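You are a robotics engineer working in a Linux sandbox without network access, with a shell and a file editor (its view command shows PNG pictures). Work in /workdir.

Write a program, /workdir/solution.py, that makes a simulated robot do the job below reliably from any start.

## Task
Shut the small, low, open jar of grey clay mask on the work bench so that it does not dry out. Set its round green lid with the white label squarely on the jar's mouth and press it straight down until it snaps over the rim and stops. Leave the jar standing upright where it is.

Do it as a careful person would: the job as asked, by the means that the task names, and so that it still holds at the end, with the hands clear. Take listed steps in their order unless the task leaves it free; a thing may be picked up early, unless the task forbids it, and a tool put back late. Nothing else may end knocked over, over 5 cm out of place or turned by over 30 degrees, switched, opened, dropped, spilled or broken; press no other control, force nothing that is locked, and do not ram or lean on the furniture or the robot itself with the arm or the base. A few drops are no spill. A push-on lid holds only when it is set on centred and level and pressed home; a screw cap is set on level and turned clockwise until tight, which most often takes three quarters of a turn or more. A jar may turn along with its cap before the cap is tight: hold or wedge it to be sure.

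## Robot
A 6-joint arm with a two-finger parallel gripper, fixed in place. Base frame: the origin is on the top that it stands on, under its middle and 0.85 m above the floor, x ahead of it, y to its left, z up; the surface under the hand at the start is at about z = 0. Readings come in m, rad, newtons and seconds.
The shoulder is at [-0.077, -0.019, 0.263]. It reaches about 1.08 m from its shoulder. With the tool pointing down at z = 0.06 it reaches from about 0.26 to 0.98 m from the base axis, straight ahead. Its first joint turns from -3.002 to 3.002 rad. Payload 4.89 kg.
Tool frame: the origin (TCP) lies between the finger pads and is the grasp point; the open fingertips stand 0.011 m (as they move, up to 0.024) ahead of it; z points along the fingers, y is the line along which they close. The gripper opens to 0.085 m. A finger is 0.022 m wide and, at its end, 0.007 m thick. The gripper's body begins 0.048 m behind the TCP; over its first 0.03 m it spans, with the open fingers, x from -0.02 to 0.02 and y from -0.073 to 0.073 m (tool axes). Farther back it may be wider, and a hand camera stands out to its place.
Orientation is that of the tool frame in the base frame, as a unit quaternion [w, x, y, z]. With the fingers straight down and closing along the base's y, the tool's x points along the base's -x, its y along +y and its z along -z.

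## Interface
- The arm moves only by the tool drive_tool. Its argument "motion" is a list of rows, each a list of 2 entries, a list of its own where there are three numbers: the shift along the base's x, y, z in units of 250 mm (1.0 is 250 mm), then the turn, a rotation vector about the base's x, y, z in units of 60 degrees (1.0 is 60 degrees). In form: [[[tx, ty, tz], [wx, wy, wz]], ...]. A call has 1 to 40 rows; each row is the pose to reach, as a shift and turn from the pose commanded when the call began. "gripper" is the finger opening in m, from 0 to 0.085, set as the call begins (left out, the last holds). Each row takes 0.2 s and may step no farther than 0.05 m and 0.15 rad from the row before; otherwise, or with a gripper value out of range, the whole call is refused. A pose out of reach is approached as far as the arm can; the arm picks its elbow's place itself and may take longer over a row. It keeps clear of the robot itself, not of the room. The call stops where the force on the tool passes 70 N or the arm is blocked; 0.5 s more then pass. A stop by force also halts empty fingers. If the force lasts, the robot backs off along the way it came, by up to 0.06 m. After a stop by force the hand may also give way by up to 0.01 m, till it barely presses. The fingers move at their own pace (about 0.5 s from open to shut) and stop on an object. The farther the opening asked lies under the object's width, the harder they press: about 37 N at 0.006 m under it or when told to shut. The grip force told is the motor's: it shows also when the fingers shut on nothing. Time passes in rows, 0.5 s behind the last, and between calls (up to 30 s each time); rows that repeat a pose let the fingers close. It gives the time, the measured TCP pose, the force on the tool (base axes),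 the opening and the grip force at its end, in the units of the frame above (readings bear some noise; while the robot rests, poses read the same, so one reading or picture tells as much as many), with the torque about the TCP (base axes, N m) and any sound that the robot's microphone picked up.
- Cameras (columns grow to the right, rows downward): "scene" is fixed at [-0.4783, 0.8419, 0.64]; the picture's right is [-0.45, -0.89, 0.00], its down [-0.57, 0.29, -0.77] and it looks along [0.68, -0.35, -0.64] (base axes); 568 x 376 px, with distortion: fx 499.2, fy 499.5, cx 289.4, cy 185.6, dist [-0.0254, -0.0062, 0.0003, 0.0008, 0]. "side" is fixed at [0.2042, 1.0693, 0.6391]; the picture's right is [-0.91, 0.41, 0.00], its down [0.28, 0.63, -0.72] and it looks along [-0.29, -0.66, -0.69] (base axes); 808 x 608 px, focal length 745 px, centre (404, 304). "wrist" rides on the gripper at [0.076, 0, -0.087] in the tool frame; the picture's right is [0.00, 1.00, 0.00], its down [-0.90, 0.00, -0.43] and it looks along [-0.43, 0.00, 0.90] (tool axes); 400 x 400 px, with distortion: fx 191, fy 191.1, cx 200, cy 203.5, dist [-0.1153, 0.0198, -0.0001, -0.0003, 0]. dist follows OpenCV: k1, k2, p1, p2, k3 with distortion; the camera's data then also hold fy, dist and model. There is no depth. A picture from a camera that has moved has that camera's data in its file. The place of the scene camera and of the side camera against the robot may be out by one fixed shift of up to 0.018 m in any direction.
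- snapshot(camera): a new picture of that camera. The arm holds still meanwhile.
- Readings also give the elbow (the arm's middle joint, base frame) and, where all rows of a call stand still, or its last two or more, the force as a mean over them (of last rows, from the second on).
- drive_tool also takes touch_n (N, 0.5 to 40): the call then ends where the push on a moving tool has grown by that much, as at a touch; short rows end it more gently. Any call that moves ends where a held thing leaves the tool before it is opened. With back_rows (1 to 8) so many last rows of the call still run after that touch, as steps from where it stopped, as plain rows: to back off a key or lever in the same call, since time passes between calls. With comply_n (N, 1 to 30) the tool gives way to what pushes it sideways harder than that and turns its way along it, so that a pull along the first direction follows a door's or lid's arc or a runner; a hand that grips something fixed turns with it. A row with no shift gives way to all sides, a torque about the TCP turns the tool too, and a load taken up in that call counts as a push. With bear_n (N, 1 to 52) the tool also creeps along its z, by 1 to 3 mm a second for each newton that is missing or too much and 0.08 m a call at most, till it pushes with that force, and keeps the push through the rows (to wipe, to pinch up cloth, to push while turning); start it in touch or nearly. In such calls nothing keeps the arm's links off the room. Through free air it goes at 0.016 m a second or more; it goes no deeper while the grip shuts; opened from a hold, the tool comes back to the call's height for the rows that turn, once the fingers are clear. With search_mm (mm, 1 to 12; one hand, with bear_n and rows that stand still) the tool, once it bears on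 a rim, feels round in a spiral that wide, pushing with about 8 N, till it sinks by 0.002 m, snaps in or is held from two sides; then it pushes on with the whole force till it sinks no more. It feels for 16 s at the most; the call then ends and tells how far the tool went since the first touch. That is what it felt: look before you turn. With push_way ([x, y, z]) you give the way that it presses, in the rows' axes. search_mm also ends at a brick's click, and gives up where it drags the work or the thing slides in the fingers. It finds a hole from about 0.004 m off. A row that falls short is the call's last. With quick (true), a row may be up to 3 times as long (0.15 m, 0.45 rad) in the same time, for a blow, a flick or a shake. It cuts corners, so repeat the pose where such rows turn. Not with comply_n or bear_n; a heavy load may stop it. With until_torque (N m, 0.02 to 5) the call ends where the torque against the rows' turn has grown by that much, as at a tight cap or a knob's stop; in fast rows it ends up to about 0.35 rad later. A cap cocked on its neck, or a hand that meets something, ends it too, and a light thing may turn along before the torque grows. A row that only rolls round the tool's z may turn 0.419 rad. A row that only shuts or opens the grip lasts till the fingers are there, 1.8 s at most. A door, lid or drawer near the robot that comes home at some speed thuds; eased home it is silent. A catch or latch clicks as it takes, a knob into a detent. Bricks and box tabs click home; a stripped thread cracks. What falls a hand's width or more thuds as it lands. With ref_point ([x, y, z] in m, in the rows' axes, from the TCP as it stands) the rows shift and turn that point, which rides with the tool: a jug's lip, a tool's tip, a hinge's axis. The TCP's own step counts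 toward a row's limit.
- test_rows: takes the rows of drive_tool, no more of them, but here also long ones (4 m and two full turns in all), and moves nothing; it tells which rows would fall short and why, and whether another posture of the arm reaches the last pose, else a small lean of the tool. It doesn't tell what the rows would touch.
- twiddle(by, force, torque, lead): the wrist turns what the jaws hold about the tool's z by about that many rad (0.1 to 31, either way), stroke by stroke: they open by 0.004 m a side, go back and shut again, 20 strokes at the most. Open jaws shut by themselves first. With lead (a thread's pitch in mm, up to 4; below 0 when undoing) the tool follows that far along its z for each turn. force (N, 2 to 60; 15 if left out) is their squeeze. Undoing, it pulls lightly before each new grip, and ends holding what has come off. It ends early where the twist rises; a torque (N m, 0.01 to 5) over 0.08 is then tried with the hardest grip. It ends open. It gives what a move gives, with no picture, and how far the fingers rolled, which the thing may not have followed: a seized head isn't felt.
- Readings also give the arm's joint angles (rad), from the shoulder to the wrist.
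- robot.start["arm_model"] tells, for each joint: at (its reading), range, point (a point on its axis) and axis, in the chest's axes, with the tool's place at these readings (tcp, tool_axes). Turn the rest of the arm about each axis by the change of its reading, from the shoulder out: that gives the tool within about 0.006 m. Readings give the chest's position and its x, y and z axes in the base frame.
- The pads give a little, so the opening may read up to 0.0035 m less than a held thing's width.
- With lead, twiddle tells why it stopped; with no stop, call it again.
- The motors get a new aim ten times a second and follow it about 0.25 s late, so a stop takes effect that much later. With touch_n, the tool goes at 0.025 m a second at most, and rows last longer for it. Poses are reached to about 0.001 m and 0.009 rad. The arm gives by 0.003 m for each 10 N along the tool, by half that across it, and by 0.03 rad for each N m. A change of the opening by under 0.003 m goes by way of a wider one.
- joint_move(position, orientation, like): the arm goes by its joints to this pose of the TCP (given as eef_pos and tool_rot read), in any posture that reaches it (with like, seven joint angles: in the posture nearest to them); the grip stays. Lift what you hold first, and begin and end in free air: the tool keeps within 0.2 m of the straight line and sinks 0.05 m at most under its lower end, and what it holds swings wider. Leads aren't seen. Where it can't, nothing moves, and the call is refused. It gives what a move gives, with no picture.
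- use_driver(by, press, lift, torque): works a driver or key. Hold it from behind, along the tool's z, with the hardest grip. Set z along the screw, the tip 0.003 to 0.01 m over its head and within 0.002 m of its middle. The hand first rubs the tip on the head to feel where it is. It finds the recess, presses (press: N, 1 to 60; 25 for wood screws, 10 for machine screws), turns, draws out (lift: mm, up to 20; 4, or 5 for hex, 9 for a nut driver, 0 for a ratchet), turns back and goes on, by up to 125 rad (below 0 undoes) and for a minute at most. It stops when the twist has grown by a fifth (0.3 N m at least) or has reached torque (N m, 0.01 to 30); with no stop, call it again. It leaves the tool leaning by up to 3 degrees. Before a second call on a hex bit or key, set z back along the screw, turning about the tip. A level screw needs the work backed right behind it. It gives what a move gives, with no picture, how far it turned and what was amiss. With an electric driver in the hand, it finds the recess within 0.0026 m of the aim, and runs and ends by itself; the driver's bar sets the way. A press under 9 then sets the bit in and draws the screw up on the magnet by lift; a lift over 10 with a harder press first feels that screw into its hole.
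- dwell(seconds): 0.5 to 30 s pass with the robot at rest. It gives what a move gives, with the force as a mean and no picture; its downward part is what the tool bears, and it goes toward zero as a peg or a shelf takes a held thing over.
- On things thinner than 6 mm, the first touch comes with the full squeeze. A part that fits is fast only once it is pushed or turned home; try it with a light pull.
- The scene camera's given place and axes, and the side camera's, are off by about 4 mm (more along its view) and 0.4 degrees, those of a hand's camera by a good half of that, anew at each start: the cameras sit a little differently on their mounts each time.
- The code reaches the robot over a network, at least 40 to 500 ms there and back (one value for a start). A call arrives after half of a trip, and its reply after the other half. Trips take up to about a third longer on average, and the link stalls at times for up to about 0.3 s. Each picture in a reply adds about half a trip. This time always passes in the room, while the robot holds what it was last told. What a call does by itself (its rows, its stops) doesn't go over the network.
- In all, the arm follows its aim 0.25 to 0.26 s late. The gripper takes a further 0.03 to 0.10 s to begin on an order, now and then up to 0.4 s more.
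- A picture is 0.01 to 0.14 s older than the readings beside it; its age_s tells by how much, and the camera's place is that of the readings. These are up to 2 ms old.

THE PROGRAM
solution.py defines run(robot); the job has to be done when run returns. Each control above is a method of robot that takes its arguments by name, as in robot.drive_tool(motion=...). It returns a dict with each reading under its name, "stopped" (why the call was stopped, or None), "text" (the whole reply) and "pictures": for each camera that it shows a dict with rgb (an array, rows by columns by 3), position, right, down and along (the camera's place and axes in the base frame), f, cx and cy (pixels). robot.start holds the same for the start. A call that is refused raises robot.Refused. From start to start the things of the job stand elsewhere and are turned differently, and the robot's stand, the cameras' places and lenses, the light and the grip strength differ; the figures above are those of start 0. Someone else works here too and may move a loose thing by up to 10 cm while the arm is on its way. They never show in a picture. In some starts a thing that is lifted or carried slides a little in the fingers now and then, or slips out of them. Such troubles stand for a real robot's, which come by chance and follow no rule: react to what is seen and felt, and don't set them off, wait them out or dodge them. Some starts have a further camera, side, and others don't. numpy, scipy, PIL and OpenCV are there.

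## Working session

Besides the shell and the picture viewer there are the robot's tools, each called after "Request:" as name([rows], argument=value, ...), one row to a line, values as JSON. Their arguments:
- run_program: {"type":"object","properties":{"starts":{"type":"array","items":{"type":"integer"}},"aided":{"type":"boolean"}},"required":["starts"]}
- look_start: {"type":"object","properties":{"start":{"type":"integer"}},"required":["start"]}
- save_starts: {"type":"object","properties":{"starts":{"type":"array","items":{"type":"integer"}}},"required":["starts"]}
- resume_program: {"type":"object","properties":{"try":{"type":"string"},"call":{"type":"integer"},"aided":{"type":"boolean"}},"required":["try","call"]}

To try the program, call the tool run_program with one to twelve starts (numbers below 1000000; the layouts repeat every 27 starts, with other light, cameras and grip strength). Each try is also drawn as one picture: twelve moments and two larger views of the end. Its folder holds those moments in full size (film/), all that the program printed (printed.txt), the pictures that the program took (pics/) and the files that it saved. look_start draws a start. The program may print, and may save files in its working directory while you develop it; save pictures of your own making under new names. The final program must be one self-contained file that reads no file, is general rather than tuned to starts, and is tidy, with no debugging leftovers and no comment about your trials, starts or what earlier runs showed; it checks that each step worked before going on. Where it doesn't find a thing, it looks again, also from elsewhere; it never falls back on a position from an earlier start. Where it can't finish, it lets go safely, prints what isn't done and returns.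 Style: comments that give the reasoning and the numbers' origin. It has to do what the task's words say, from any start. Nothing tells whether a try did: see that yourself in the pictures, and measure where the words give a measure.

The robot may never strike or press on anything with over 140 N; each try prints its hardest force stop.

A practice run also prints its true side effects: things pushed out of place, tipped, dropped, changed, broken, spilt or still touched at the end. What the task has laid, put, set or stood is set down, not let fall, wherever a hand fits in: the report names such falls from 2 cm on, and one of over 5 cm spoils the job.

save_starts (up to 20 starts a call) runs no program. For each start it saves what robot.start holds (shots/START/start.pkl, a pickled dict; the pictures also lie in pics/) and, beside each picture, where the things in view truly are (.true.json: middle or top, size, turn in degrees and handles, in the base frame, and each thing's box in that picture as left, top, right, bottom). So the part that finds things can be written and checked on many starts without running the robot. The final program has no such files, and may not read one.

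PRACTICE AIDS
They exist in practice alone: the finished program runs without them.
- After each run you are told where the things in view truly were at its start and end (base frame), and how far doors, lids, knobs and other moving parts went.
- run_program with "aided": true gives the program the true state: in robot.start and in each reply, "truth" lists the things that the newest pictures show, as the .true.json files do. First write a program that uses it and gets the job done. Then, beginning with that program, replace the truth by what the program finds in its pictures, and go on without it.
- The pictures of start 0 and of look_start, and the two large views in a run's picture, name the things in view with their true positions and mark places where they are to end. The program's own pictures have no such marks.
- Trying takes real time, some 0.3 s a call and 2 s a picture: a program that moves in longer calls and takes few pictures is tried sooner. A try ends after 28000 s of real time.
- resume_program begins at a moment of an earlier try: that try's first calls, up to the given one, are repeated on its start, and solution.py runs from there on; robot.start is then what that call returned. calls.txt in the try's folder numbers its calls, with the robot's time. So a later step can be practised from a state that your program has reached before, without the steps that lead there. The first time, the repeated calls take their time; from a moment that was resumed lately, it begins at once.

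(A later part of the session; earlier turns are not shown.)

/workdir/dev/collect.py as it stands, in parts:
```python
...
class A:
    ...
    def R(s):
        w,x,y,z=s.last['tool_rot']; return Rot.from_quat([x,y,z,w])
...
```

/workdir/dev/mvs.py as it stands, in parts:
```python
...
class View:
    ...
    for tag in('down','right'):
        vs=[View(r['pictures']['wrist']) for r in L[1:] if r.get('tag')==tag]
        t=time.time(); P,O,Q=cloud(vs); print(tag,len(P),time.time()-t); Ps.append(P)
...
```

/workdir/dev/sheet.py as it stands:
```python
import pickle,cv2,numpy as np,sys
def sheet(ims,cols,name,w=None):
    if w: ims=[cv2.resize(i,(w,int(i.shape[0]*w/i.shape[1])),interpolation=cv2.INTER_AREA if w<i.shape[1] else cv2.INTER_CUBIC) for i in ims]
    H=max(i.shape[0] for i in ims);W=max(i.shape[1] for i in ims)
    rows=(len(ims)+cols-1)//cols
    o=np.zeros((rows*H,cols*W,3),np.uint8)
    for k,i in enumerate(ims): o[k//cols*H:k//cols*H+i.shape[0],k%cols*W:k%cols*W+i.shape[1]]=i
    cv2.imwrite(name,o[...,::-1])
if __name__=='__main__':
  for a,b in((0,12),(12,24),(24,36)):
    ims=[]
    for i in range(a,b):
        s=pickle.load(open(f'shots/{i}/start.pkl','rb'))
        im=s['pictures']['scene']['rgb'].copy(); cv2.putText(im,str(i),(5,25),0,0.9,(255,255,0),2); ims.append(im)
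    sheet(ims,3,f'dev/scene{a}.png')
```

View /workdir/dev/c.png

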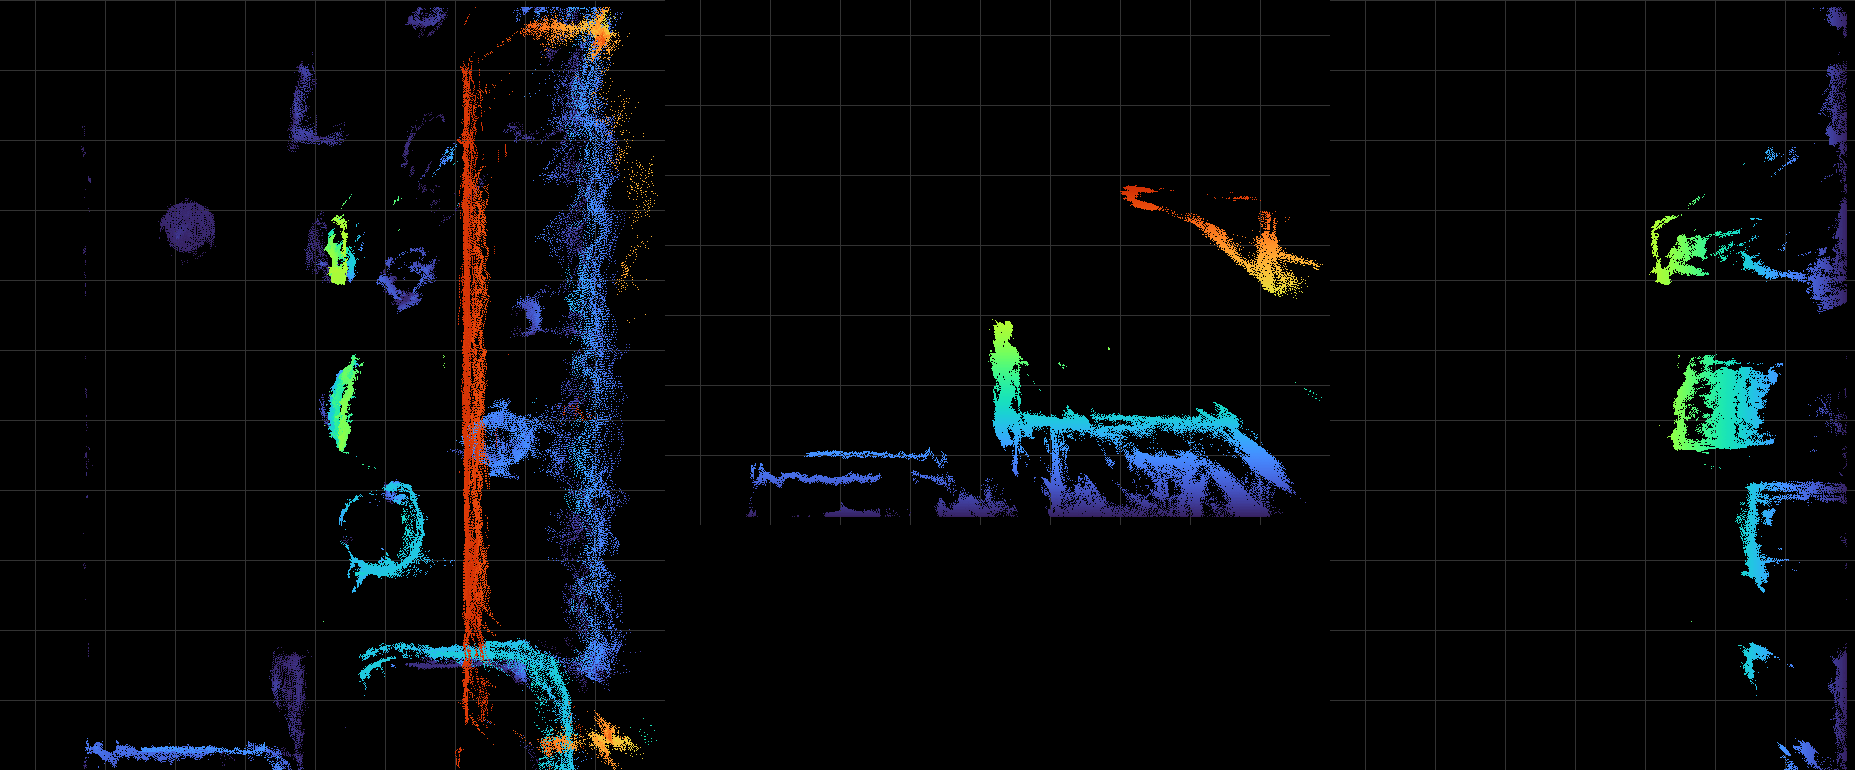

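```bash
cd /workdir; cat > dev/body.py <<'E'
import sys; sys.path.insert(0,'dev')
from sheet import *
from mvs import View
from scipy.spatial.transform import Rotation as Rot
HAND=np.array([(0,s*y,z,r) for s in(-1,1) for y,z,r in((0.047,0.004,0.012),(0.049,-0.016,0.013),(0.055,-0.036,0.018),(0.053,-0.062,0.023),(0.025,-0.07,0.025))]
  +[(0,0,-z,0.041) for z in (0.10,0.125,0.15,0.175,0.2,0.225,0.25,0.265)]+[(0.078,0,-0.10,0.028),(0.05,0,-0.12,0.022)])
def spheres(p,R):
    a=R[:,2]; w3=p-0.242*a; d=w3[:2]-[0.06,0]; th=np.arctan2(d[1],d[0])-np.arcsin(0.134/np.hypot(*d))
    u=np.array([np.cos(th),np.sin(th),0]); n=np.array([-u[1],u[0],0]); e=np.cross(a,n); e/=np.linalg.norm(e)
    w2=w3-0.1*e; w1=w2-0.127*n
    S=np.array([0.06,0,0.263])+0.007*n; r,h=(w1-S)@u,w1[2]-S[2]; D=np.hypot(r,h)
    ang=np.arctan2(h,r)+np.arccos((0.425**2+D*D-0.392**2)/(2*0.425*D)); el=S+0.425*(np.cos(ang)*u+[0,0,np.sin(ang)])
    C=[p+R@h[:3] for h in HAND]; rr=list(HAND[:,3])
    for A,B,k in((w3,w2-0.02*e,6),(w2,w1-0.02*n,7),(w1,el,14)):
        for t in np.linspace(0,1,k): C.append(A+(B-A)*t); rr.append(0.041)
    return np.array(C),np.array(rr),el
if __name__=='__main__':
  ims=[]
  for run,idx in(('004_start5',(18,21,20,24)),('003_start5',(25,26))):
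    L=pickle.load(open(f'runs/{run}/log.pkl','rb'))
    for i in idx:
        last=[r for r in L[:i] if 'eef_pos' in r][-1]; v=View(list(L[i]['pictures'].values())[0])
        w,x,y,z=last['tool_rot']; C,rr,el=spheres(np.array(last['eef_pos']),Rot.from_quat([x,y,z,w]).as_matrix())
        print(el,last['elbow'])
        c=(C-v.pos)@v.axes.T; uv=cv2.projectPoints(c,np.zeros(3),np.zeros(3),v.K,v.dist)[0][:,0]
        k=2 if v.rgb.shape[0]<400 else 1.3
        im=cv2.resize((255*(v.rgb/255.)**0.6).astype(np.uint8),None,fx=k,fy=k,interpolation=cv2.INTER_CUBIC)
        for (a,b),r,z in zip(uv,rr,c[:,2]): cv2.circle(im,(int(a*k),int(b*k)),int(k*v.K[0,0]*r/z),(255,255,0),1)
        cx=int(np.clip(uv[12,0]*k-280,0,im.shape[1]-560)); ims.append(im[:600,cx:cx+560])
  sheet(ims,3,'dev/w.png')
E
python3 dev/body.py
python3 - <<'E'
import sys,json; sys.path.insert(0,'dev')
from sheet import *
ims=[]
for i in range(0,30):
    s=pickle.load(open(f'shots/{i}/start.pkl','rb'))
    for c in('scene','side','wrist'):
        t=[t for t in json.load(open(f'shots/{i}/pics/000_{c}.true.json'))['things'] if t['name']=='clay mask jar']
        if not t: ims.append(np.zeros((130,130,3),np.uint8)); continue
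        l,tp,r,b=t[0]['box']; m=int(max(r-l,b-tp)*0.75); im=cv2.getRectSubPix(s['pictures'][c]['rgb'],(2*m,2*m),((l+r)/2,(tp+b)/2))
        im=cv2.resize(im,(130,130),interpolation=cv2.INTER_CUBIC); cv2.putText(im,f'{i}{c[:2]}',(2,12),0,0.45,(255,255,0),1); ims.append(im)
sheet(ims,12,'dev/j.png')
E
```

```text
[0.07666512 0.18897896 0.64337248] [0.0774, 0.1899, 0.6463]
[0.0752458  0.18734763 0.64423802] [0.0733, 0.1862, 0.6427]
[0.0752458  0.18734763 0.64423802] [0.0733, 0.1862, 0.6427]
[0.0752529  0.18740523 0.64420943] [0.0733, 0.1862, 0.6427]
[0.09733446 0.18023707 0.64613801] [0.097, 0.1813, 0.6458]
[0.09733446 0.18023707 0.64613801] [0.097, 0.1813, 0.6458]Traceback (most recent call last):
  File "<stdin>", line 9, in <module>
KeyError: 'box'
```

View /workdir/dev/w.png

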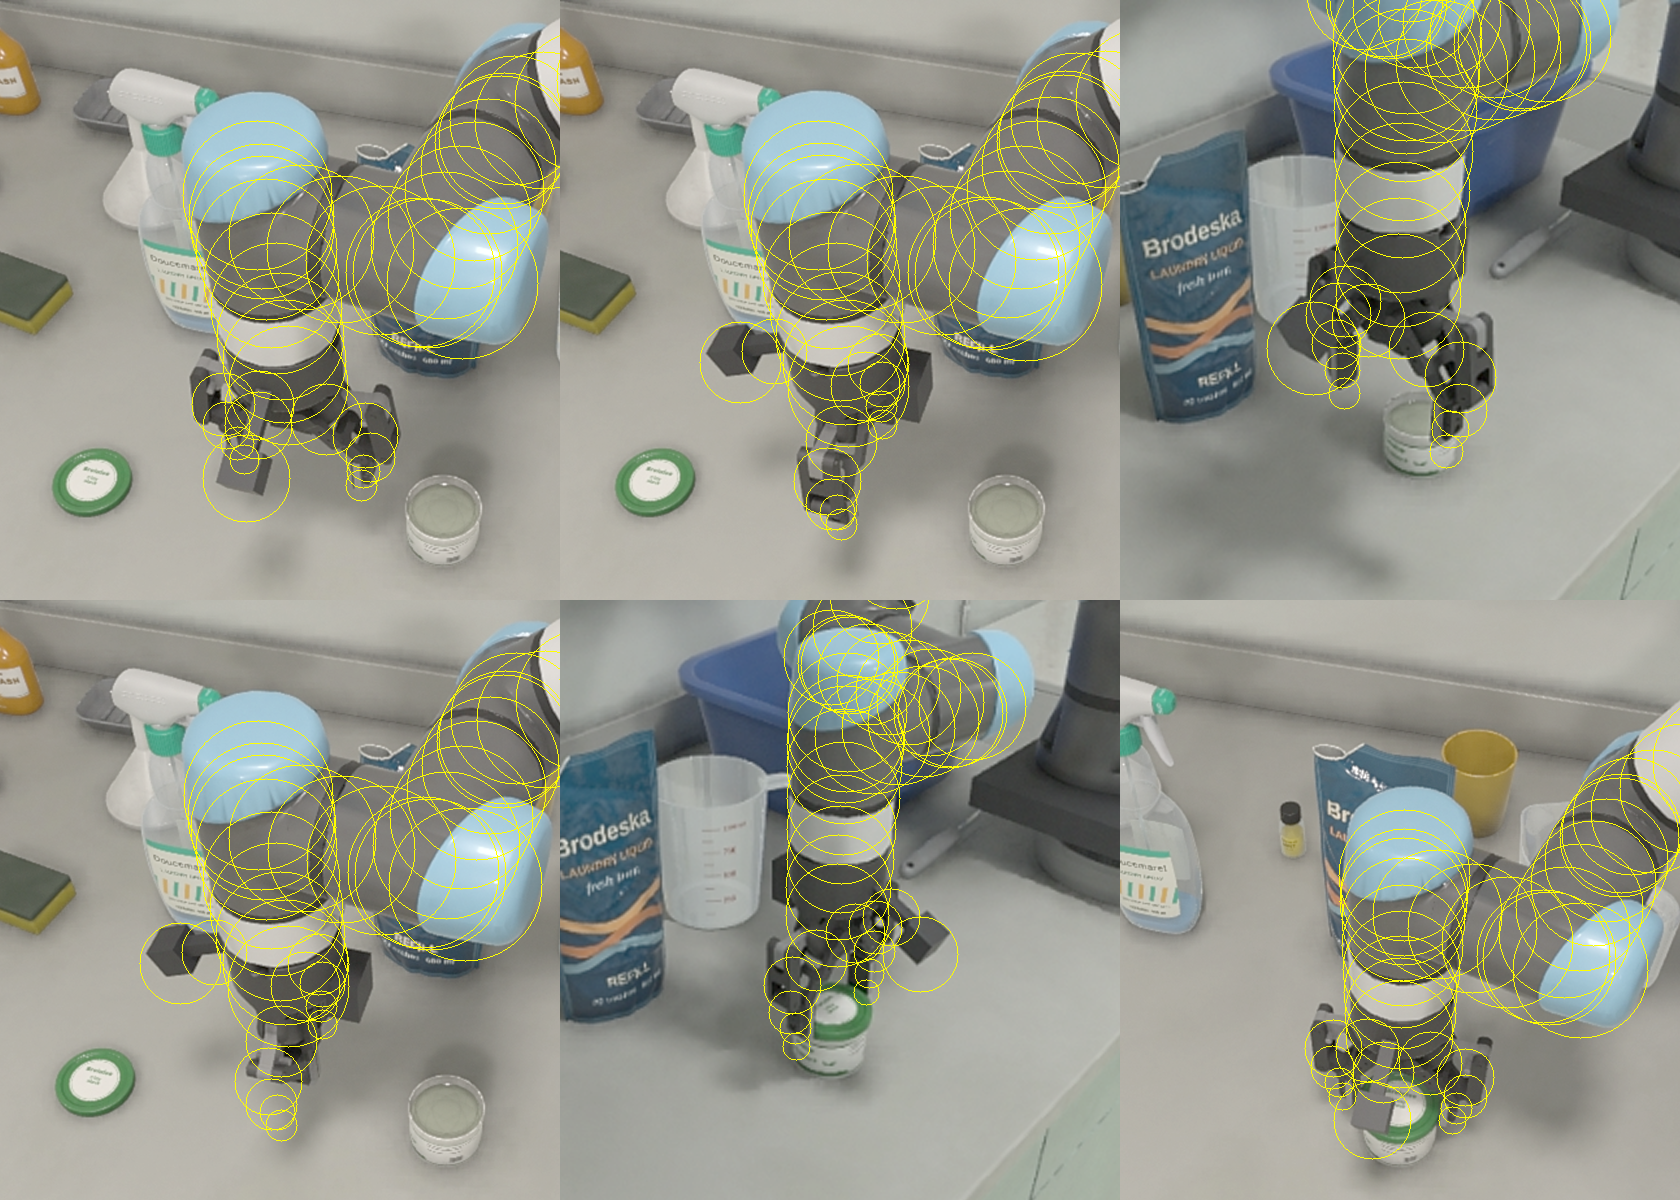

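View /workdir/dev/j.png

```text
The path /workdir/dev/j.png does not exist. Please provide a valid path.
```

```bash
cd /workdir; python3 - <<'E'
import sys,json; sys.path.insert(0,'dev')
from sheet import *
ims=[]
for i in range(0,36):
    s=pickle.load(open(f'shots/{i}/start.pkl','rb'))
    for c in('scene','side','wrist'):
        t=[t for t in json.load(open(f'shots/{i}/pics/000_{c}.true.json'))['things'] if t['name']=='clay mask jar' and 'box' in t]
        if not t: continue
        l,tp,r,b=t[0]['box']; m=int(max(r-l,b-tp)*0.75); im=cv2.getRectSubPix(s['pictures'][c]['rgb'],(2*m,2*m),((l+r)/2,(tp+b)/2))
        im=cv2.resize(im,(130,130),interpolation=cv2.INTER_CUBIC); cv2.putText(im,f'{i}{c[:2]}',(2,12),0,0.45,(255,255,0),1); ims.append(im)
sheet(ims,12,'dev/j.png')
E
```

```text
(no output)
```

View /workdir/dev/j.png

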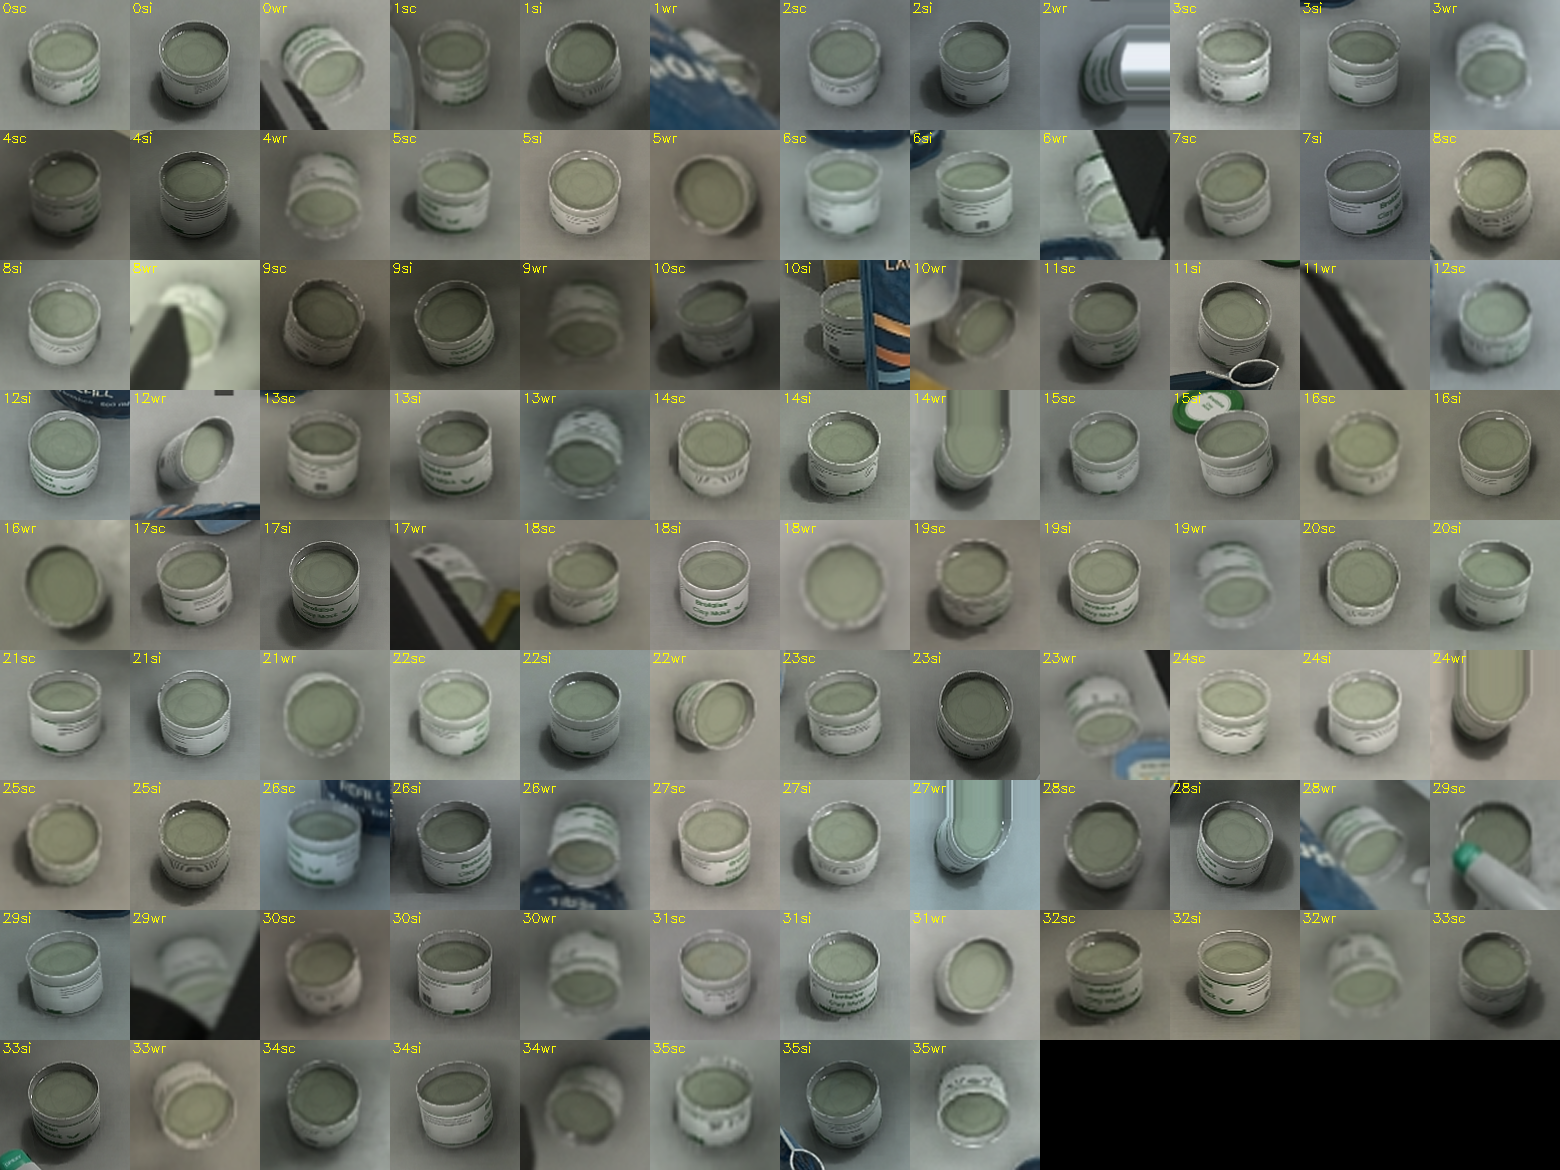

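```bash
cd /workdir; cat > dev/vis.py <<'E'
import numpy as np, cv2
class View:
    def __init__(s,pic):
        s.rgb=pic['rgb']; s.pos=np.array(pic['position'],float)
        u,_,vt=np.linalg.svd(np.array([pic['right'],pic['down'],pic['along']],float)); s.axes=u@vt
        s.K=np.array([[pic['f'],0,pic['cx']],[0,pic.get('fy',pic['f']),pic['cy']],[0,0,1.]])
        s.dist=np.array(pic.get('dist',np.zeros(5)),float)
    def project(s,P):
        c=(P-s.pos)@s.axes.T; z=np.maximum(c[...,2],1e-3); x,y=c[...,0]/z,c[...,1]/z; r2=x*x+y*y
        k1,k2,p1,p2,k3=s.dist; g=1+r2*(k1+r2*(k2+r2*k3))
        u=x*g+2*p1*x*y+p2*(r2+2*x*x); v=y*g+p1*(r2+2*y*y)+2*p2*x*y
        return np.where((r2<2.5)[...,None],np.stack([u*s.K[0,0]+s.K[0,2],v*s.K[1,1]+s.K[1,2]],-1),-99)
    def sample(s,P,img=None,interp=cv2.INTER_CUBIC):
        uv=s.project(P).astype(np.float32)
        return cv2.remap(s.rgb.astype(np.float32) if img is None else img,uv,None,interp)
def plane(c,z,half,res):
    g=np.arange(-half,half+res/2,res); X,Y=np.meshgrid(c[0]+g,c[1]+g); return np.stack([X,Y,np.full_like(X,z)],-1)
E
python3 - <<'E'
import sys,json; sys.path.insert(0,'dev')
from sheet import *
from vis import *
D=[]
for i in range(40):
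    s=pickle.load(open(f'shots/{i}/start.pkl','rb'))
    J=json.load(open(f'shots/{i}/pics/000_scene.true.json'))['things'][0]['centre']
    for c in('scene','side'):
        v=View(s['pictures'][c])
        t=[t for t in json.load(open(f'shots/{i}/pics/000_{c}.true.json'))['things'] if t['name']=='clay mask jar' and 'box' in t]
        if not t: continue
        l,tp,r,b=t[0]['box']; uv=v.project(np.array(J)); v.K[:2,2]+=np.array([(l+r)/2,(tp+b)/2])-uv
        P=plane(J,0.042,0.07,0.002); im=np.log(v.sample(P).clip(1)+5); rr=np.hypot(P[...,0]-J[0],P[...,1]-J[1])
        d=np.median(im[rr<0.016],0)-np.median(im[(rr>0.045)&(rr<0.07)],0)
        D.append([d[0]-d[1],d[2]-d[1],d[1]])
D=np.array(D); print(np.percentile(D,[0,5,25,50,75,95,100],axis=0).round(3))
L=pickle.load(open('runs/003_start5/log.pkl','rb'))
ims=[cv2.resize(L[16]['pictures']['wrist']['rgb'][175:295,143:263],None,fx=5,fy=5,interpolation=cv2.INTER_CUBIC),
 cv2.resize(L[20]['pictures']['wrist']['rgb'][140:260,143:263],None,fx=5,fy=5,interpolation=cv2.INTER_CUBIC)]
s=pickle.load(open(f'shots/5/start.pkl','rb')); v=View(s['pictures']['wrist']); ims.append(v.sample(plane([0.048,0.501],0.049,0.06,0.0002)).clip(0,255).astype(np.uint8)[:600,:600])
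sheet(ims,3,'dev/j.png')
E
```

```text
[[-0.081 -0.281 -0.23 ]
 [-0.047 -0.113 -0.155]
 [-0.041 -0.107 -0.059]
 [-0.038 -0.102  0.008]
 [-0.035 -0.096  0.045]
 [-0.03  -0.086  0.158]
 [ 0.056 -0.076  0.458]]
```

View /workdir/dev/j.png

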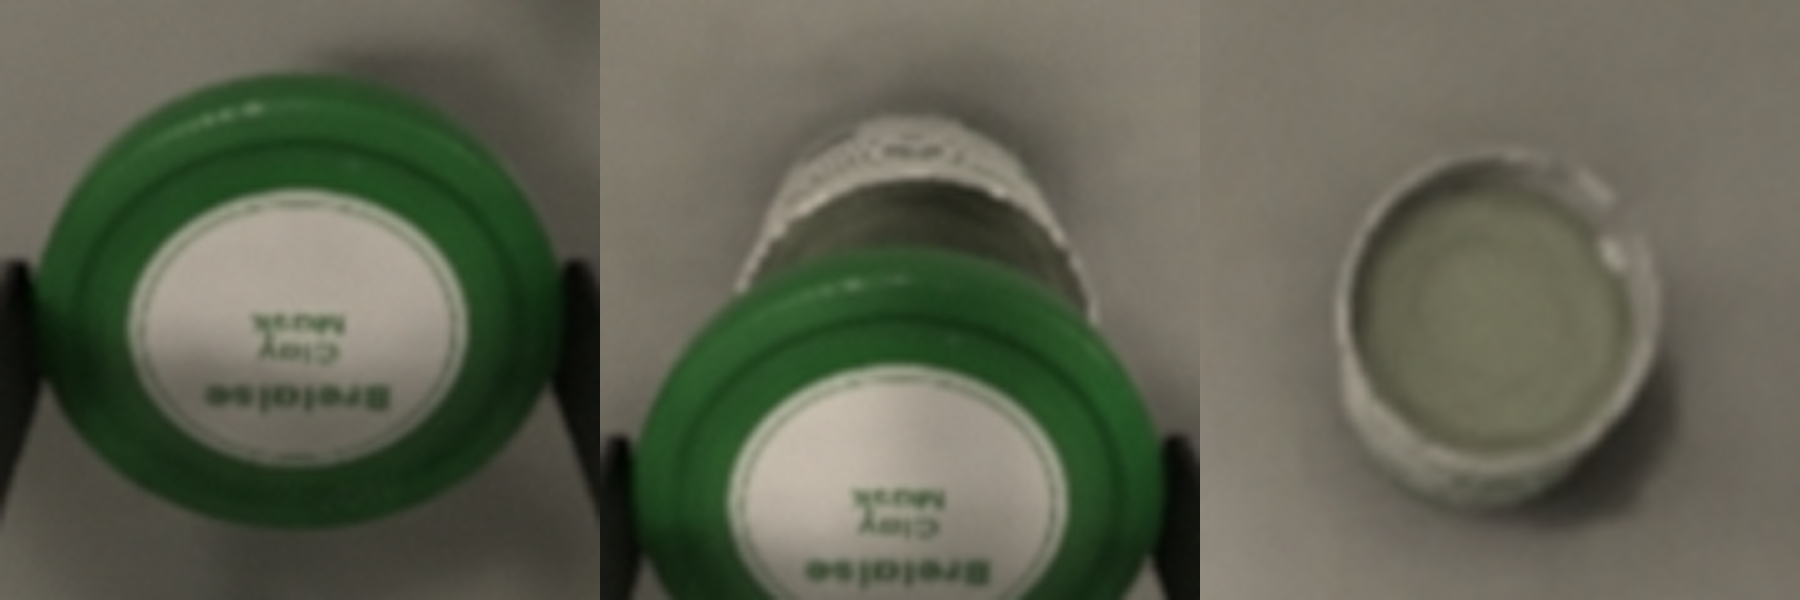

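```bash
cd /workdir; mkdir -p src; cat > src/a_head.py <<'E'
"""Shut the jar of clay mask with its green push-on lid.

1. Find the lid, and fly the hand camera over the bench. Stereo between those
   pictures gives a map of all that the arm must not touch.
2. Choose the hand's turn and lean so that hand and wrist are clear of that map
   both at the lid and at the jar, and plan the ways between.
3. Grip the lid by its edge. Measure the held lid and the jar's rim in one
   picture, so that the camera's mounting error drops out.
4. Lower the lid by touch, push it until it snaps, let go, press it home with
   the shut fingertips, draw back and check the result.

Lengths are in m, angles in rad, forces in N. A pose is the vector
(x, y, z, lean about x, lean about y, yaw) of the TCP in the base frame.
"""
import cv2
import numpy as np
from scipy import ndimage
from scipy.optimize import least_squares
from scipy.sparse import coo_matrix
from scipy.sparse.csgraph import dijkstra
from scipy.spatial import cKDTree
from scipy.spatial.transform import Rotation

UP = np.array([0.0, 0.0, 1.0])

# The two things, as measured. The bench top is z = 0.
LID_RADIUS = 0.036
LID_HEIGHT = 0.010
LABEL_RADIUS = 0.0225
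LABEL_HEIGHT = 0.009        # over the lid's lower edge
JAR_RADIUS = 0.032
JAR_HEIGHT = 0.049
RIM_RADIUS = 0.031          # of the bright line along the top of the rim
CLAY_HEIGHT = 0.042
CLAY_TINT = np.array([-0.038, -0.102])  # log(R/G), log(B/G), less the bench's
SHUT_HEIGHT = 0.0435        # the lid's lower edge when it is home


class Trouble(Exception):
    """A step has not worked; the text says what was seen or felt."""


E
cat > src/b_vision.py <<'E'
# ---------------------------------------------------------------- pictures

class View:
    """A picture with its camera."""

    def __init__(self, picture, on_hand, lift=0.0):
        self.rgb = picture["rgb"].astype(np.float32)
        self.on_hand = on_hand
        self.position = np.array(picture["position"], float) + lift * UP
        # The axes come rounded, so make them square again.
        u, _, vt = np.linalg.svd([picture[k] for k in ("right", "down", "along")])
        self.axes = u @ vt
        self.matrix = np.array([[picture["f"], 0, picture["cx"]],
                                [0, picture.get("fy", picture["f"]), picture["cy"]],
                                [0, 0, 1.0]])
        self.dist = np.array(picture.get("dist", np.zeros(5)), float)

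    def project(self, points):
        """Pixels of points; those behind or far beside the camera land outside."""
        local = (points - self.position) @ self.axes.T
        x, y = np.moveaxis(local[..., :2] / np.maximum(local[..., 2:], 1e-3), -1, 0)
        r2 = x * x + y * y
        k1, k2, p1, p2, k3 = self.dist
        gain = 1 + r2 * (k1 + r2 * (k2 + r2 * k3))
        bent = np.stack([x * gain + 2 * p1 * x * y + p2 * (r2 + 2 * x * x),
                         y * gain + 2 * p2 * x * y + p1 * (r2 + 2 * y * y)], -1)
        pixels = bent * self.matrix.diagonal()[:2] + self.matrix[:2, 2]
        return np.where((r2 < 3.0)[..., None], pixels, -99.0)

    def colours(self, points, smooth=cv2.INTER_LINEAR):
        """Colours seen at a 2-d array of points; black outside the picture."""
        pixels = self.project(points).astype(np.float32)
        return np.maximum(cv2.remap(self.rgb, pixels, None, smooth), 0)

    def rays(self, pixels):
        flat = cv2.undistortPointsIter(
            pixels.reshape(-1, 1, 2).astype(float), self.matrix, self.dist, None, None,
            (cv2.TERM_CRITERIA_COUNT, 30, 0))[:, 0]
        return np.c_[flat, np.ones(len(flat))] @ self.axes


def greenness(colours):
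    """0 for grey, teal or yellow, 1 for the lid, whose G is about twice its R and B."""
    log = np.log(colours + 5)
    return np.clip((log[..., 1] - np.maximum(log[..., 0], log[..., 2]) - 0.2) / 0.2, 0, 1)


CELL = 0.004    # of the plan views; about two pixels at the cameras' range


def plan_view(view, height, centre, reach):
    """The picture laid on a level plane, and the place of each of its cells."""
    steps = np.arange(-reach, reach, CELL)
    x, y = np.meshgrid(centre[0] + steps, centre[1] + steps)
    places = np.stack([x, y, np.full_like(x, height)], -1)
    return view.colours(places), places[..., :2]


def ring_mean(image, inner, outer, sector=0, sectors=1):
    """For each cell of a plan view, the mean over a ring (or a sector) round it."""
    half = int(outer / CELL) + 1
    y, x = np.mgrid[-half:half + 1, -half:half + 1] * CELL
    part = np.floor((np.arctan2(y, x) / (2 * np.pi) % 1) * sectors)
    kernel = (np.hypot(x, y) >= inner) & (np.hypot(x, y) <= outer) & (part == sector)
    return cv2.filter2D(image, -1, (kernel / kernel.sum()).astype(np.float32))


def lid_scores(view, centre, reach):
    """Near 1 where a green ring of the lid's size has nothing green round it."""
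    colours, places = plan_view(view, LID_HEIGHT, centre, reach)
    green = greenness(colours)
    return ring_mean(green, 0.025, 0.035) - ring_mean(green, 0.042, 0.054), places


def jar_scores(view, centre, reach):
    """Near 1 where an even disc has the clay's tint against all sides round it.

    Differences of log colour ratios depend neither on shade nor on colour cast.
    """
    colours, places = plan_view(view, CLAY_HEIGHT, centre, reach)
    log = np.log(colours + 5)
    tint = log[..., [0, 2]] - log[..., [1]]

    def alike(difference):
        return np.exp(-0.5 * ((difference / np.float32([0.02, 0.035])) ** 2).sum(-1))

    middle = ring_mean(tint, 0, 0.016)
    outside = np.mean([alike(middle - ring_mean(tint, 0.037, 0.049, k, 8) - CLAY_TINT)
                       for k in range(8)], 0)
    inside = np.mean([alike(middle - ring_mean(tint, 0.012, 0.024, k, 8))
                      for k in range(8)], 0)
    return outside * inside ** 2, places


def find(scores_of, views, centre=(0.0, 0.0), reach=1.05):
    """The (x, y) on which the views agree best, or None."""
    sightings = []
    for view in views:
        scores, places = scores_of(view, centre, reach)
        scores[np.linalg.norm(places - centre, axis=-1) > reach] = 0
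        best = np.unravel_index(scores.argmax(), scores.shape)
        if scores[best] > 0.45:
            near = np.linalg.norm(places - places[best], axis=-1) < 0.02
            weights = np.maximum(scores[near] - 0.7 * scores[best], 0)
            # A fixed camera's place may be out by 0.02, the hand's by 0.003.
            sightings.append((*np.average(places[near], 0, weights), scores[best],
                              1.0 if view.on_hand else 0.03))
    if not sightings:
        return None
    sightings = np.array(sightings)
    places, scores, trust = sightings[:, :2], sightings[:, 2], sightings[:, 3]
    agree = np.linalg.norm(places[:, None] - places, axis=-1) < 0.035
    group = agree[(agree @ scores ** 2).argmax()]
    return np.average(places[group], 0, (scores * trust)[group])


E
cat > dev/t_find.py <<'E'
import sys,json,pickle,time,glob
exec(open('src/a_head.py').read()+open('src/b_vision.py').read())
def truth(i):
    d={}
    for f in glob.glob(f'shots/{i}/pics/*.true.json'):
        for t in json.load(open(f))['things']: d[t['name']]=np.array(t['centre'])
    return d
LID={0:.82,1:.87,2:.77,3:.82,4:.87,5:.82,6:.82,8:.82,9:.77,10:.77,11:.82,12:.87,13:.82,14:.87,15:.82,16:.77,17:.77,18:.82,19:None,20:.77,21:.77,22:.82,23:.77,24:.82,25:.77,26:.82}
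for i in sorted(int(p.split('/')[1]) for p in glob.glob('shots/*')):
    s=pickle.load(open(f'shots/{i}/start.pkl','rb')); T=truth(i)
    lid=np.array([.62,-.02]) if i%27==7 else np.array([.02,LID[i%27] or .82])
    line=f'{i:3d} '
    for name,fn,tr in(('L',lid_scores,lid),('J',jar_scores,T['clay mask jar'][:2])):
        for c,p in s['pictures'].items():
            sc,pl=fn(View(p,c=='wrist'),(0,0),1.05); sc[np.linalg.norm(pl,axis=-1)>1.05]=0; near=np.linalg.norm(pl-tr,axis=-1)<0.04
            b=sc[near].argmax()
            line+=f'{name}{c[:2]} {sc[near].max():.2f}/{sc[~near].max():.2f} {np.linalg.norm(pl[near][b]-tr)*1000:2.0f}|'
    print(line)
E
time python3 dev/t_find.py
```

```text
  0 Lsc 1.00/0.14 10|Lwr 0.88/0.14  3|Lsi 0.35/0.06 10|Jsc 0.79/0.15 15|Jwr 0.63/0.28  7|Jsi 0.95/0.21 14|
  1 Lsc 0.99/0.12  4|Lwr 0.00/0.00 39|Lsi 0.43/0.07  2|Jsc 0.72/0.11 12|Jwr 0.00/0.17 40|Jsi 0.88/0.28  9|
  2 Lsc 0.91/0.12  7|Lwr 0.00/0.01 15|Lsi 0.61/0.14  8|Jsc 0.90/0.10 10|Jwr 0.02/0.12 38|Jsi 0.92/0.36 15|
  3 Lsc 0.95/0.13  8|Lwr 0.76/0.12  6|Lsi 0.91/0.15 10|Jsc 0.77/0.16 21|Jwr 0.73/0.38  3|Jsi 0.82/0.10 21|
  4 Lsc 0.84/0.12 16|Lwr 0.74/0.13  2|Lsi 0.94/0.16 16|Jsc 0.79/0.22 21|Jwr 0.73/0.25  7|Jsi 0.96/0.23 17|
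  5 Lsc 0.95/0.20 15|Lwr 0.75/0.11  6|Lsi 0.93/0.13  6|Jsc 0.74/0.24 26|Jwr 0.97/0.13  5|Jsi 0.96/0.26 10|
  6 Lsc 0.94/0.14 15|Lwr 0.89/0.15  6|Lsi 0.98/0.13 12|Jsc 0.55/0.18 28|Jwr 0.20/0.35  6|Jsi 0.67/0.33 21|
  7 Lsc 0.97/0.22 19|Lwr 0.57/0.16  6|Lsi 0.90/0.14 14|Jsc 0.80/0.18 23|Jwr 0.06/0.18 16|Jsi 0.68/0.07 26|
  8 Lsc 0.65/0.10  6|Lwr 0.91/0.12  3|Lsi 0.96/0.13 12|Jsc 0.82/0.08 14|Jwr 0.29/0.31  9|Jsi 0.82/0.14 13|
  9 Lsc 0.77/0.21 16|Lwr 0.85/0.43  2|Lsi 0.30/0.10  4|Jsc 0.73/0.08 13|Jwr 0.59/0.11  1|Jsi 0.64/0.24 12|
 10 Lsc 0.90/0.17  4|Lwr 0.00/0.00 39|Lsi 0.97/0.15  4|Jsc 0.75/0.21 12|Jwr 0.68/0.15  1|Jsi 0.03/0.15 22|
 11 Lsc 0.64/0.11  6|Lwr 0.86/0.13 12|Lsi 0.96/0.19  3|Jsc 0.76/0.16  9|Jwr 0.03/0.26 35|Jsi 0.94/0.18  5|
 12 Lsc 0.17/0.05  2|Lwr 0.00/0.00 39|Lsi 0.94/0.13  4|Jsc 0.73/0.36 11|Jwr 0.82/0.09  9|Jsi 0.60/0.09  9|
 13 Lsc 0.94/0.13 21|Lwr 0.85/0.13  8|Lsi 0.55/0.13  6|Jsc 0.81/0.17 23|Jwr 0.86/0.43  6|Jsi 0.77/0.17 16|
 14 Lsc 0.94/0.15  2|Lwr 0.00/0.00 39|Lsi 0.59/0.10  4|Jsc 0.92/0.21  9|Jwr 0.36/0.23  7|Jsi 0.95/0.43 10|
 15 Lsc 1.00/0.16 15|Lwr 0.00/0.00  8|Lsi 0.71/0.17 23|Jsc 0.92/0.14 17|Jwr 0.00/0.15 33|Jsi 0.69/0.19 22|
 16 Lsc 0.97/0.19  7|Lwr 0.84/0.11  4|Lsi 0.97/0.14 16|Jsc 0.92/0.16  7|Jwr 0.82/0.20  1|Jsi 0.90/0.19 15|
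 17 Lsc 0.99/0.19  6|Lwr 0.90/0.12  4|Lsi 0.95/0.16 13|Jsc 0.78/0.16 14|Jwr 0.11/0.17 23|Jsi 0.79/0.31 19|
 18 Lsc 0.97/0.23 10|Lwr 0.84/0.11  3|Lsi 0.98/0.14 14|Jsc 0.80/0.13 16|Jwr 0.93/0.17  6|Jsi 0.76/0.06 18|
 19 Lsc 0.26/0.05 10|Lwr 0.81/0.13  6|Lsi 0.96/0.14  6|Jsc 0.84/0.11  7|Jwr 0.72/0.20  4|Jsi 0.74/0.13 13|
 20 Lsc 0.96/0.13  7|Lwr 0.00/0.00 39|Lsi 0.68/0.14  4|Jsc 0.96/0.25  9|Jwr 0.00/0.23 34|Jsi 0.71/0.26  9|
 21 Lsc 0.97/0.15  8|Lwr 0.96/0.11  2|Lsi 0.94/0.12  2|Jsc 0.80/0.11 14|Jwr 0.92/0.38  4|Jsi 0.91/0.20  8|
 22 Lsc 0.95/0.13 12|Lwr 0.23/0.18  8|Lsi 0.20/0.06  6|Jsc 0.82/0.13 14|Jwr 0.78/0.13  2|Jsi 0.95/0.37 12|
 23 Lsc 0.99/0.17 13|Lwr 0.37/0.17  6|Lsi 0.96/0.12  8|Jsc 0.85/0.16 17|Jwr 0.40/0.23  6|Jsi 0.79/0.14 14|
 24 Lsc 0.98/0.15 10|Lwr 0.00/0.00 39|Lsi 0.97/0.12  6|Jsc 0.91/0.09 15|Jwr 0.20/0.13 36|Jsi 0.83/0.19 13|
 25 Lsc 0.90/0.15  2|Lwr 0.00/0.00 36|Lsi 0.26/0.12  7|Jsc 0.86/0.11  0|Jwr 0.00/0.14 23|Jsi 0.91/0.17 13|
 26 Lsc 0.81/0.12  3|Lwr 0.85/0.13  6|Lsi 0.68/0.12  6|Jsc 0.24/0.07 12|Jwr 0.10/0.27 10|Jsi 0.69/0.30 18|
 27 Lsc 0.96/0.15  6|Lwr 0.22/0.13  6|Lsi 0.90/0.11  3|Jsc 0.77/0.12  8|Jwr 0.18/0.09 15|Jsi 0.83/0.19  9|
 28 Lsc 0.31/0.06  8|Lwr 0.34/0.09  4|Lsi 0.78/0.14 11|Jsc 0.86/0.20 17|Jwr 0.38/0.11  4|Jsi 0.58/0.17  3|
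 29 Lsc 0.23/0.78 12|Lwr 0.20/0.19 10|Lsi 0.94/0.13 14|Jsc 0.49/0.25 24|Jwr 0.21/0.22  4|Jsi 0.83/0.15 25|
 30 Lsc 0.14/0.06  3|Lwr 0.77/0.16  6|Lsi 0.97/0.17  6|Jsc 0.85/0.16 11|Jwr 0.65/0.23  7|Jsi 0.81/0.22 15|
 31 Lsc 0.88/0.14  8|Lwr 0.00/0.00 36|Lsi 0.88/0.13  4|Jsc 0.67/0.12 10|Jwr 0.92/0.13  6|Jsi 0.77/0.41 13|
 32 Lsc 0.81/0.27 10|Lwr 0.84/0.14  6|Lsi 0.96/0.37 14|Jsc 0.68/0.11 23|Jwr 0.76/0.33  5|Jsi 0.68/0.19 23|
 33 Lsc 0.74/0.13 10|Lwr 0.85/0.12  3|Lsi 0.34/0.07  6|Jsc 0.86/0.24 12|Jwr 0.96/0.14  4|Jsi 0.77/0.28 13|
 34 Lsc 0.97/0.13  6|Lwr 0.87/0.11  3|Lsi 0.97/0.15 15|Jsc 0.85/0.35  6|Jwr 0.70/0.17  5|Jsi 0.78/0.12 22|
 35 Lsc 0.96/0.12  6|Lwr 0.93/0.14  3|Lsi 0.53/0.08  3|Jsc 0.85/0.23  9|Jwr 0.83/0.38  6|Jsi 0.87/0.23  9|
 36 Lsc 0.96/0.14  7|Lwr 0.70/0.14  2|Lsi 0.93/0.15  7|Jsc 0.67/0.33 13|Jwr 0.20/0.17 11|Jsi 0.88/0.21  9|
 37 Lsc 0.27/0.10 12|Lwr 0.00/0.00 39|Lsi 0.98/0.12  8|Jsc 0.71/0.20 25|Jwr 0.30/0.19 11|Jsi 0.50/0.31 17|
 38 Lsc 0.91/0.12  3|Lwr 0.86/0.14 14|Lsi 0.52/0.23  3|Jsc 0.77/0.19  1|Jwr 0.04/0.30 39|Jsi 0.78/0.10  9|
 39 Lsc 0.52/0.10 22|Lwr 0.90/0.12  8|Lsi 0.83/0.12 24|Jsc 0.31/0.31 34|Jwr 0.65/0.38  1|Jsi 0.51/0.22 27|
real	1m4.815s
user	1m3.854s
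sys	0m1.199s
```

```bash
cd /workdir; cat > dev/t2.py <<'E'
import sys,json,pickle,time,glob
sys.path.insert(0,'dev'); from sheet import sheet
exec(open('dev/t_find.py').read().split('for i in sorted')[0])
ims=[]
for i,c,false in((12,'scene',0),(19,'scene',0),(28,'scene',0),(30,'scene',0),(37,'scene',0),(29,'scene',0),(22,'side',0),(25,'side',0),(0,'scene',0),(29,'scene',1),(9,'wrist',1),(32,'side',1)):
    s=pickle.load(open(f'shots/{i}/start.pkl','rb')); v=View(s['pictures'][c],False)
    lid=np.array([.02,LID[i%27] or .82])
    sc,pl=lid_scores(v,(0,0),1.05); near=np.linalg.norm(pl-lid,axis=-1)<0.04
    if false: near=~near
    p=pl[near][sc[near].argmax()]
    col,pl=plan_view(v,0.01,p,0.08); rr=np.linalg.norm(pl-p,axis=-1); lg=np.log(col+5); t=lg[...,[0,2]]-lg[...,[1]]
    print(i,c,p.round(3),[np.median(t[(rr>a)&(rr<b)],0).round(2) for a,b in((0,0.016),(0.026,0.034),(0.045,0.06))],np.median(col[(rr>.026)&(rr<.034)],0),np.median(col[(rr<.016)],0))
    ims.append(cv2.resize(col.astype(np.uint8),(200,200),interpolation=cv2.INTER_CUBIC))
sheet(ims,6,'dev/j.png')
E
python3 dev/t2.py
```

```text
12 scene [0.018 0.87 ] [array([-0.05, -0.  ], dtype=float32), array([-0.36, -0.22], dtype=float32), array([-0.06,  0.02], dtype=float32)] [ 91.663574 135.35449  105.99805 ] [240.      251.15039 254.07617]
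19 scene [0.03  0.822] [array([ 0.02, -0.07], dtype=float32), array([-0.24, -0.3 ], dtype=float32), array([ 0.04, -0.06], dtype=float32)] [ 79.66797 104.70752  75.22217] [214.38184 209.92578 196.69336]
28 scene [0.022 0.862] [array([-0.01, -0.03], dtype=float32), array([-0.28, -0.25], dtype=float32), array([-0.  , -0.03], dtype=float32)] [ 79.07617 105.32715  80.94678] [201.10352 201.07031 196.54492]
30 scene [0.022 0.818] [array([ 0.04, -0.05], dtype=float32), array([-0.22, -0.29], dtype=float32), array([ 0.05, -0.06], dtype=float32)] [ 91.836914 115.12793   85.993164] [234.98828 224.67676 212.86328]
37 scene [0.022 0.758] [array([ 0.02, -0.08], dtype=float32), array([-0.21, -0.28], dtype=float32), array([-0. , -0.1], dtype=float32)] [119.609375 148.77588  110.85547 ] [254.9414  250.9961  231.34375]
29 scene [0.018 0.758] [array([-0.05, -0.04], dtype=float32), array([-0.28, -0.24], dtype=float32), array([-0.03, -0.03], dtype=float32)] [ 74.52734 103.41016  77.41797] [191.05469 199.35156 192.16016]
22 side [0.014 0.818] [array([-0.06,  0.  ], dtype=float32), array([-0.3, -0.2], dtype=float32), array([-0.06, -0.  ], dtype=float32)] [ 72.43164  113.53955   82.379395] [206.3789  220.15625 220.3789 ]
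25 side [0.014 0.766] [array([ 0.  , -0.05], dtype=float32), array([-0.18, -0.22], dtype=float32), array([ 0.01, -0.06], dtype=float32)] [105.22461  126.132324 100.589355] [226.8125  224.88281 214.63281]
0 scene [0.03  0.818] [array([-0.04, -0.04], dtype=float32), array([-0.66, -0.58], dtype=float32), array([-0.03, -0.05], dtype=float32)] [ 49.822266 101.00098   54.09912 ] [209.49316 215.11426 208.0293 ]
29 scene [0.598 0.322] [array([-0.75, -0.53], dtype=float32), array([-0.71, -0.52], dtype=float32), array([ 0.  , -0.07], dtype=float32)] [29.463379 65.72461  37.041016] [28.547852 65.76172  36.6875  ]
9 wrist [0.582 0.866] [array([-1.12, -0.32], dtype=float32), array([-1.06, -0.31], dtype=float32), array([-0.04, -0.13], dtype=float32)] [28.253906 89.3125   63.925293] [25.129883 86.84375  61.927734]
32 side [0.714 0.702] [array([-1.12, -0.32], dtype=float32), array([-1.04, -0.32], dtype=float32), array([ 0.01, -0.12], dtype=float32)] [ 39.10547 121.7041   91.77734] [ 38.210938 128.29297   91.32031 ]
```

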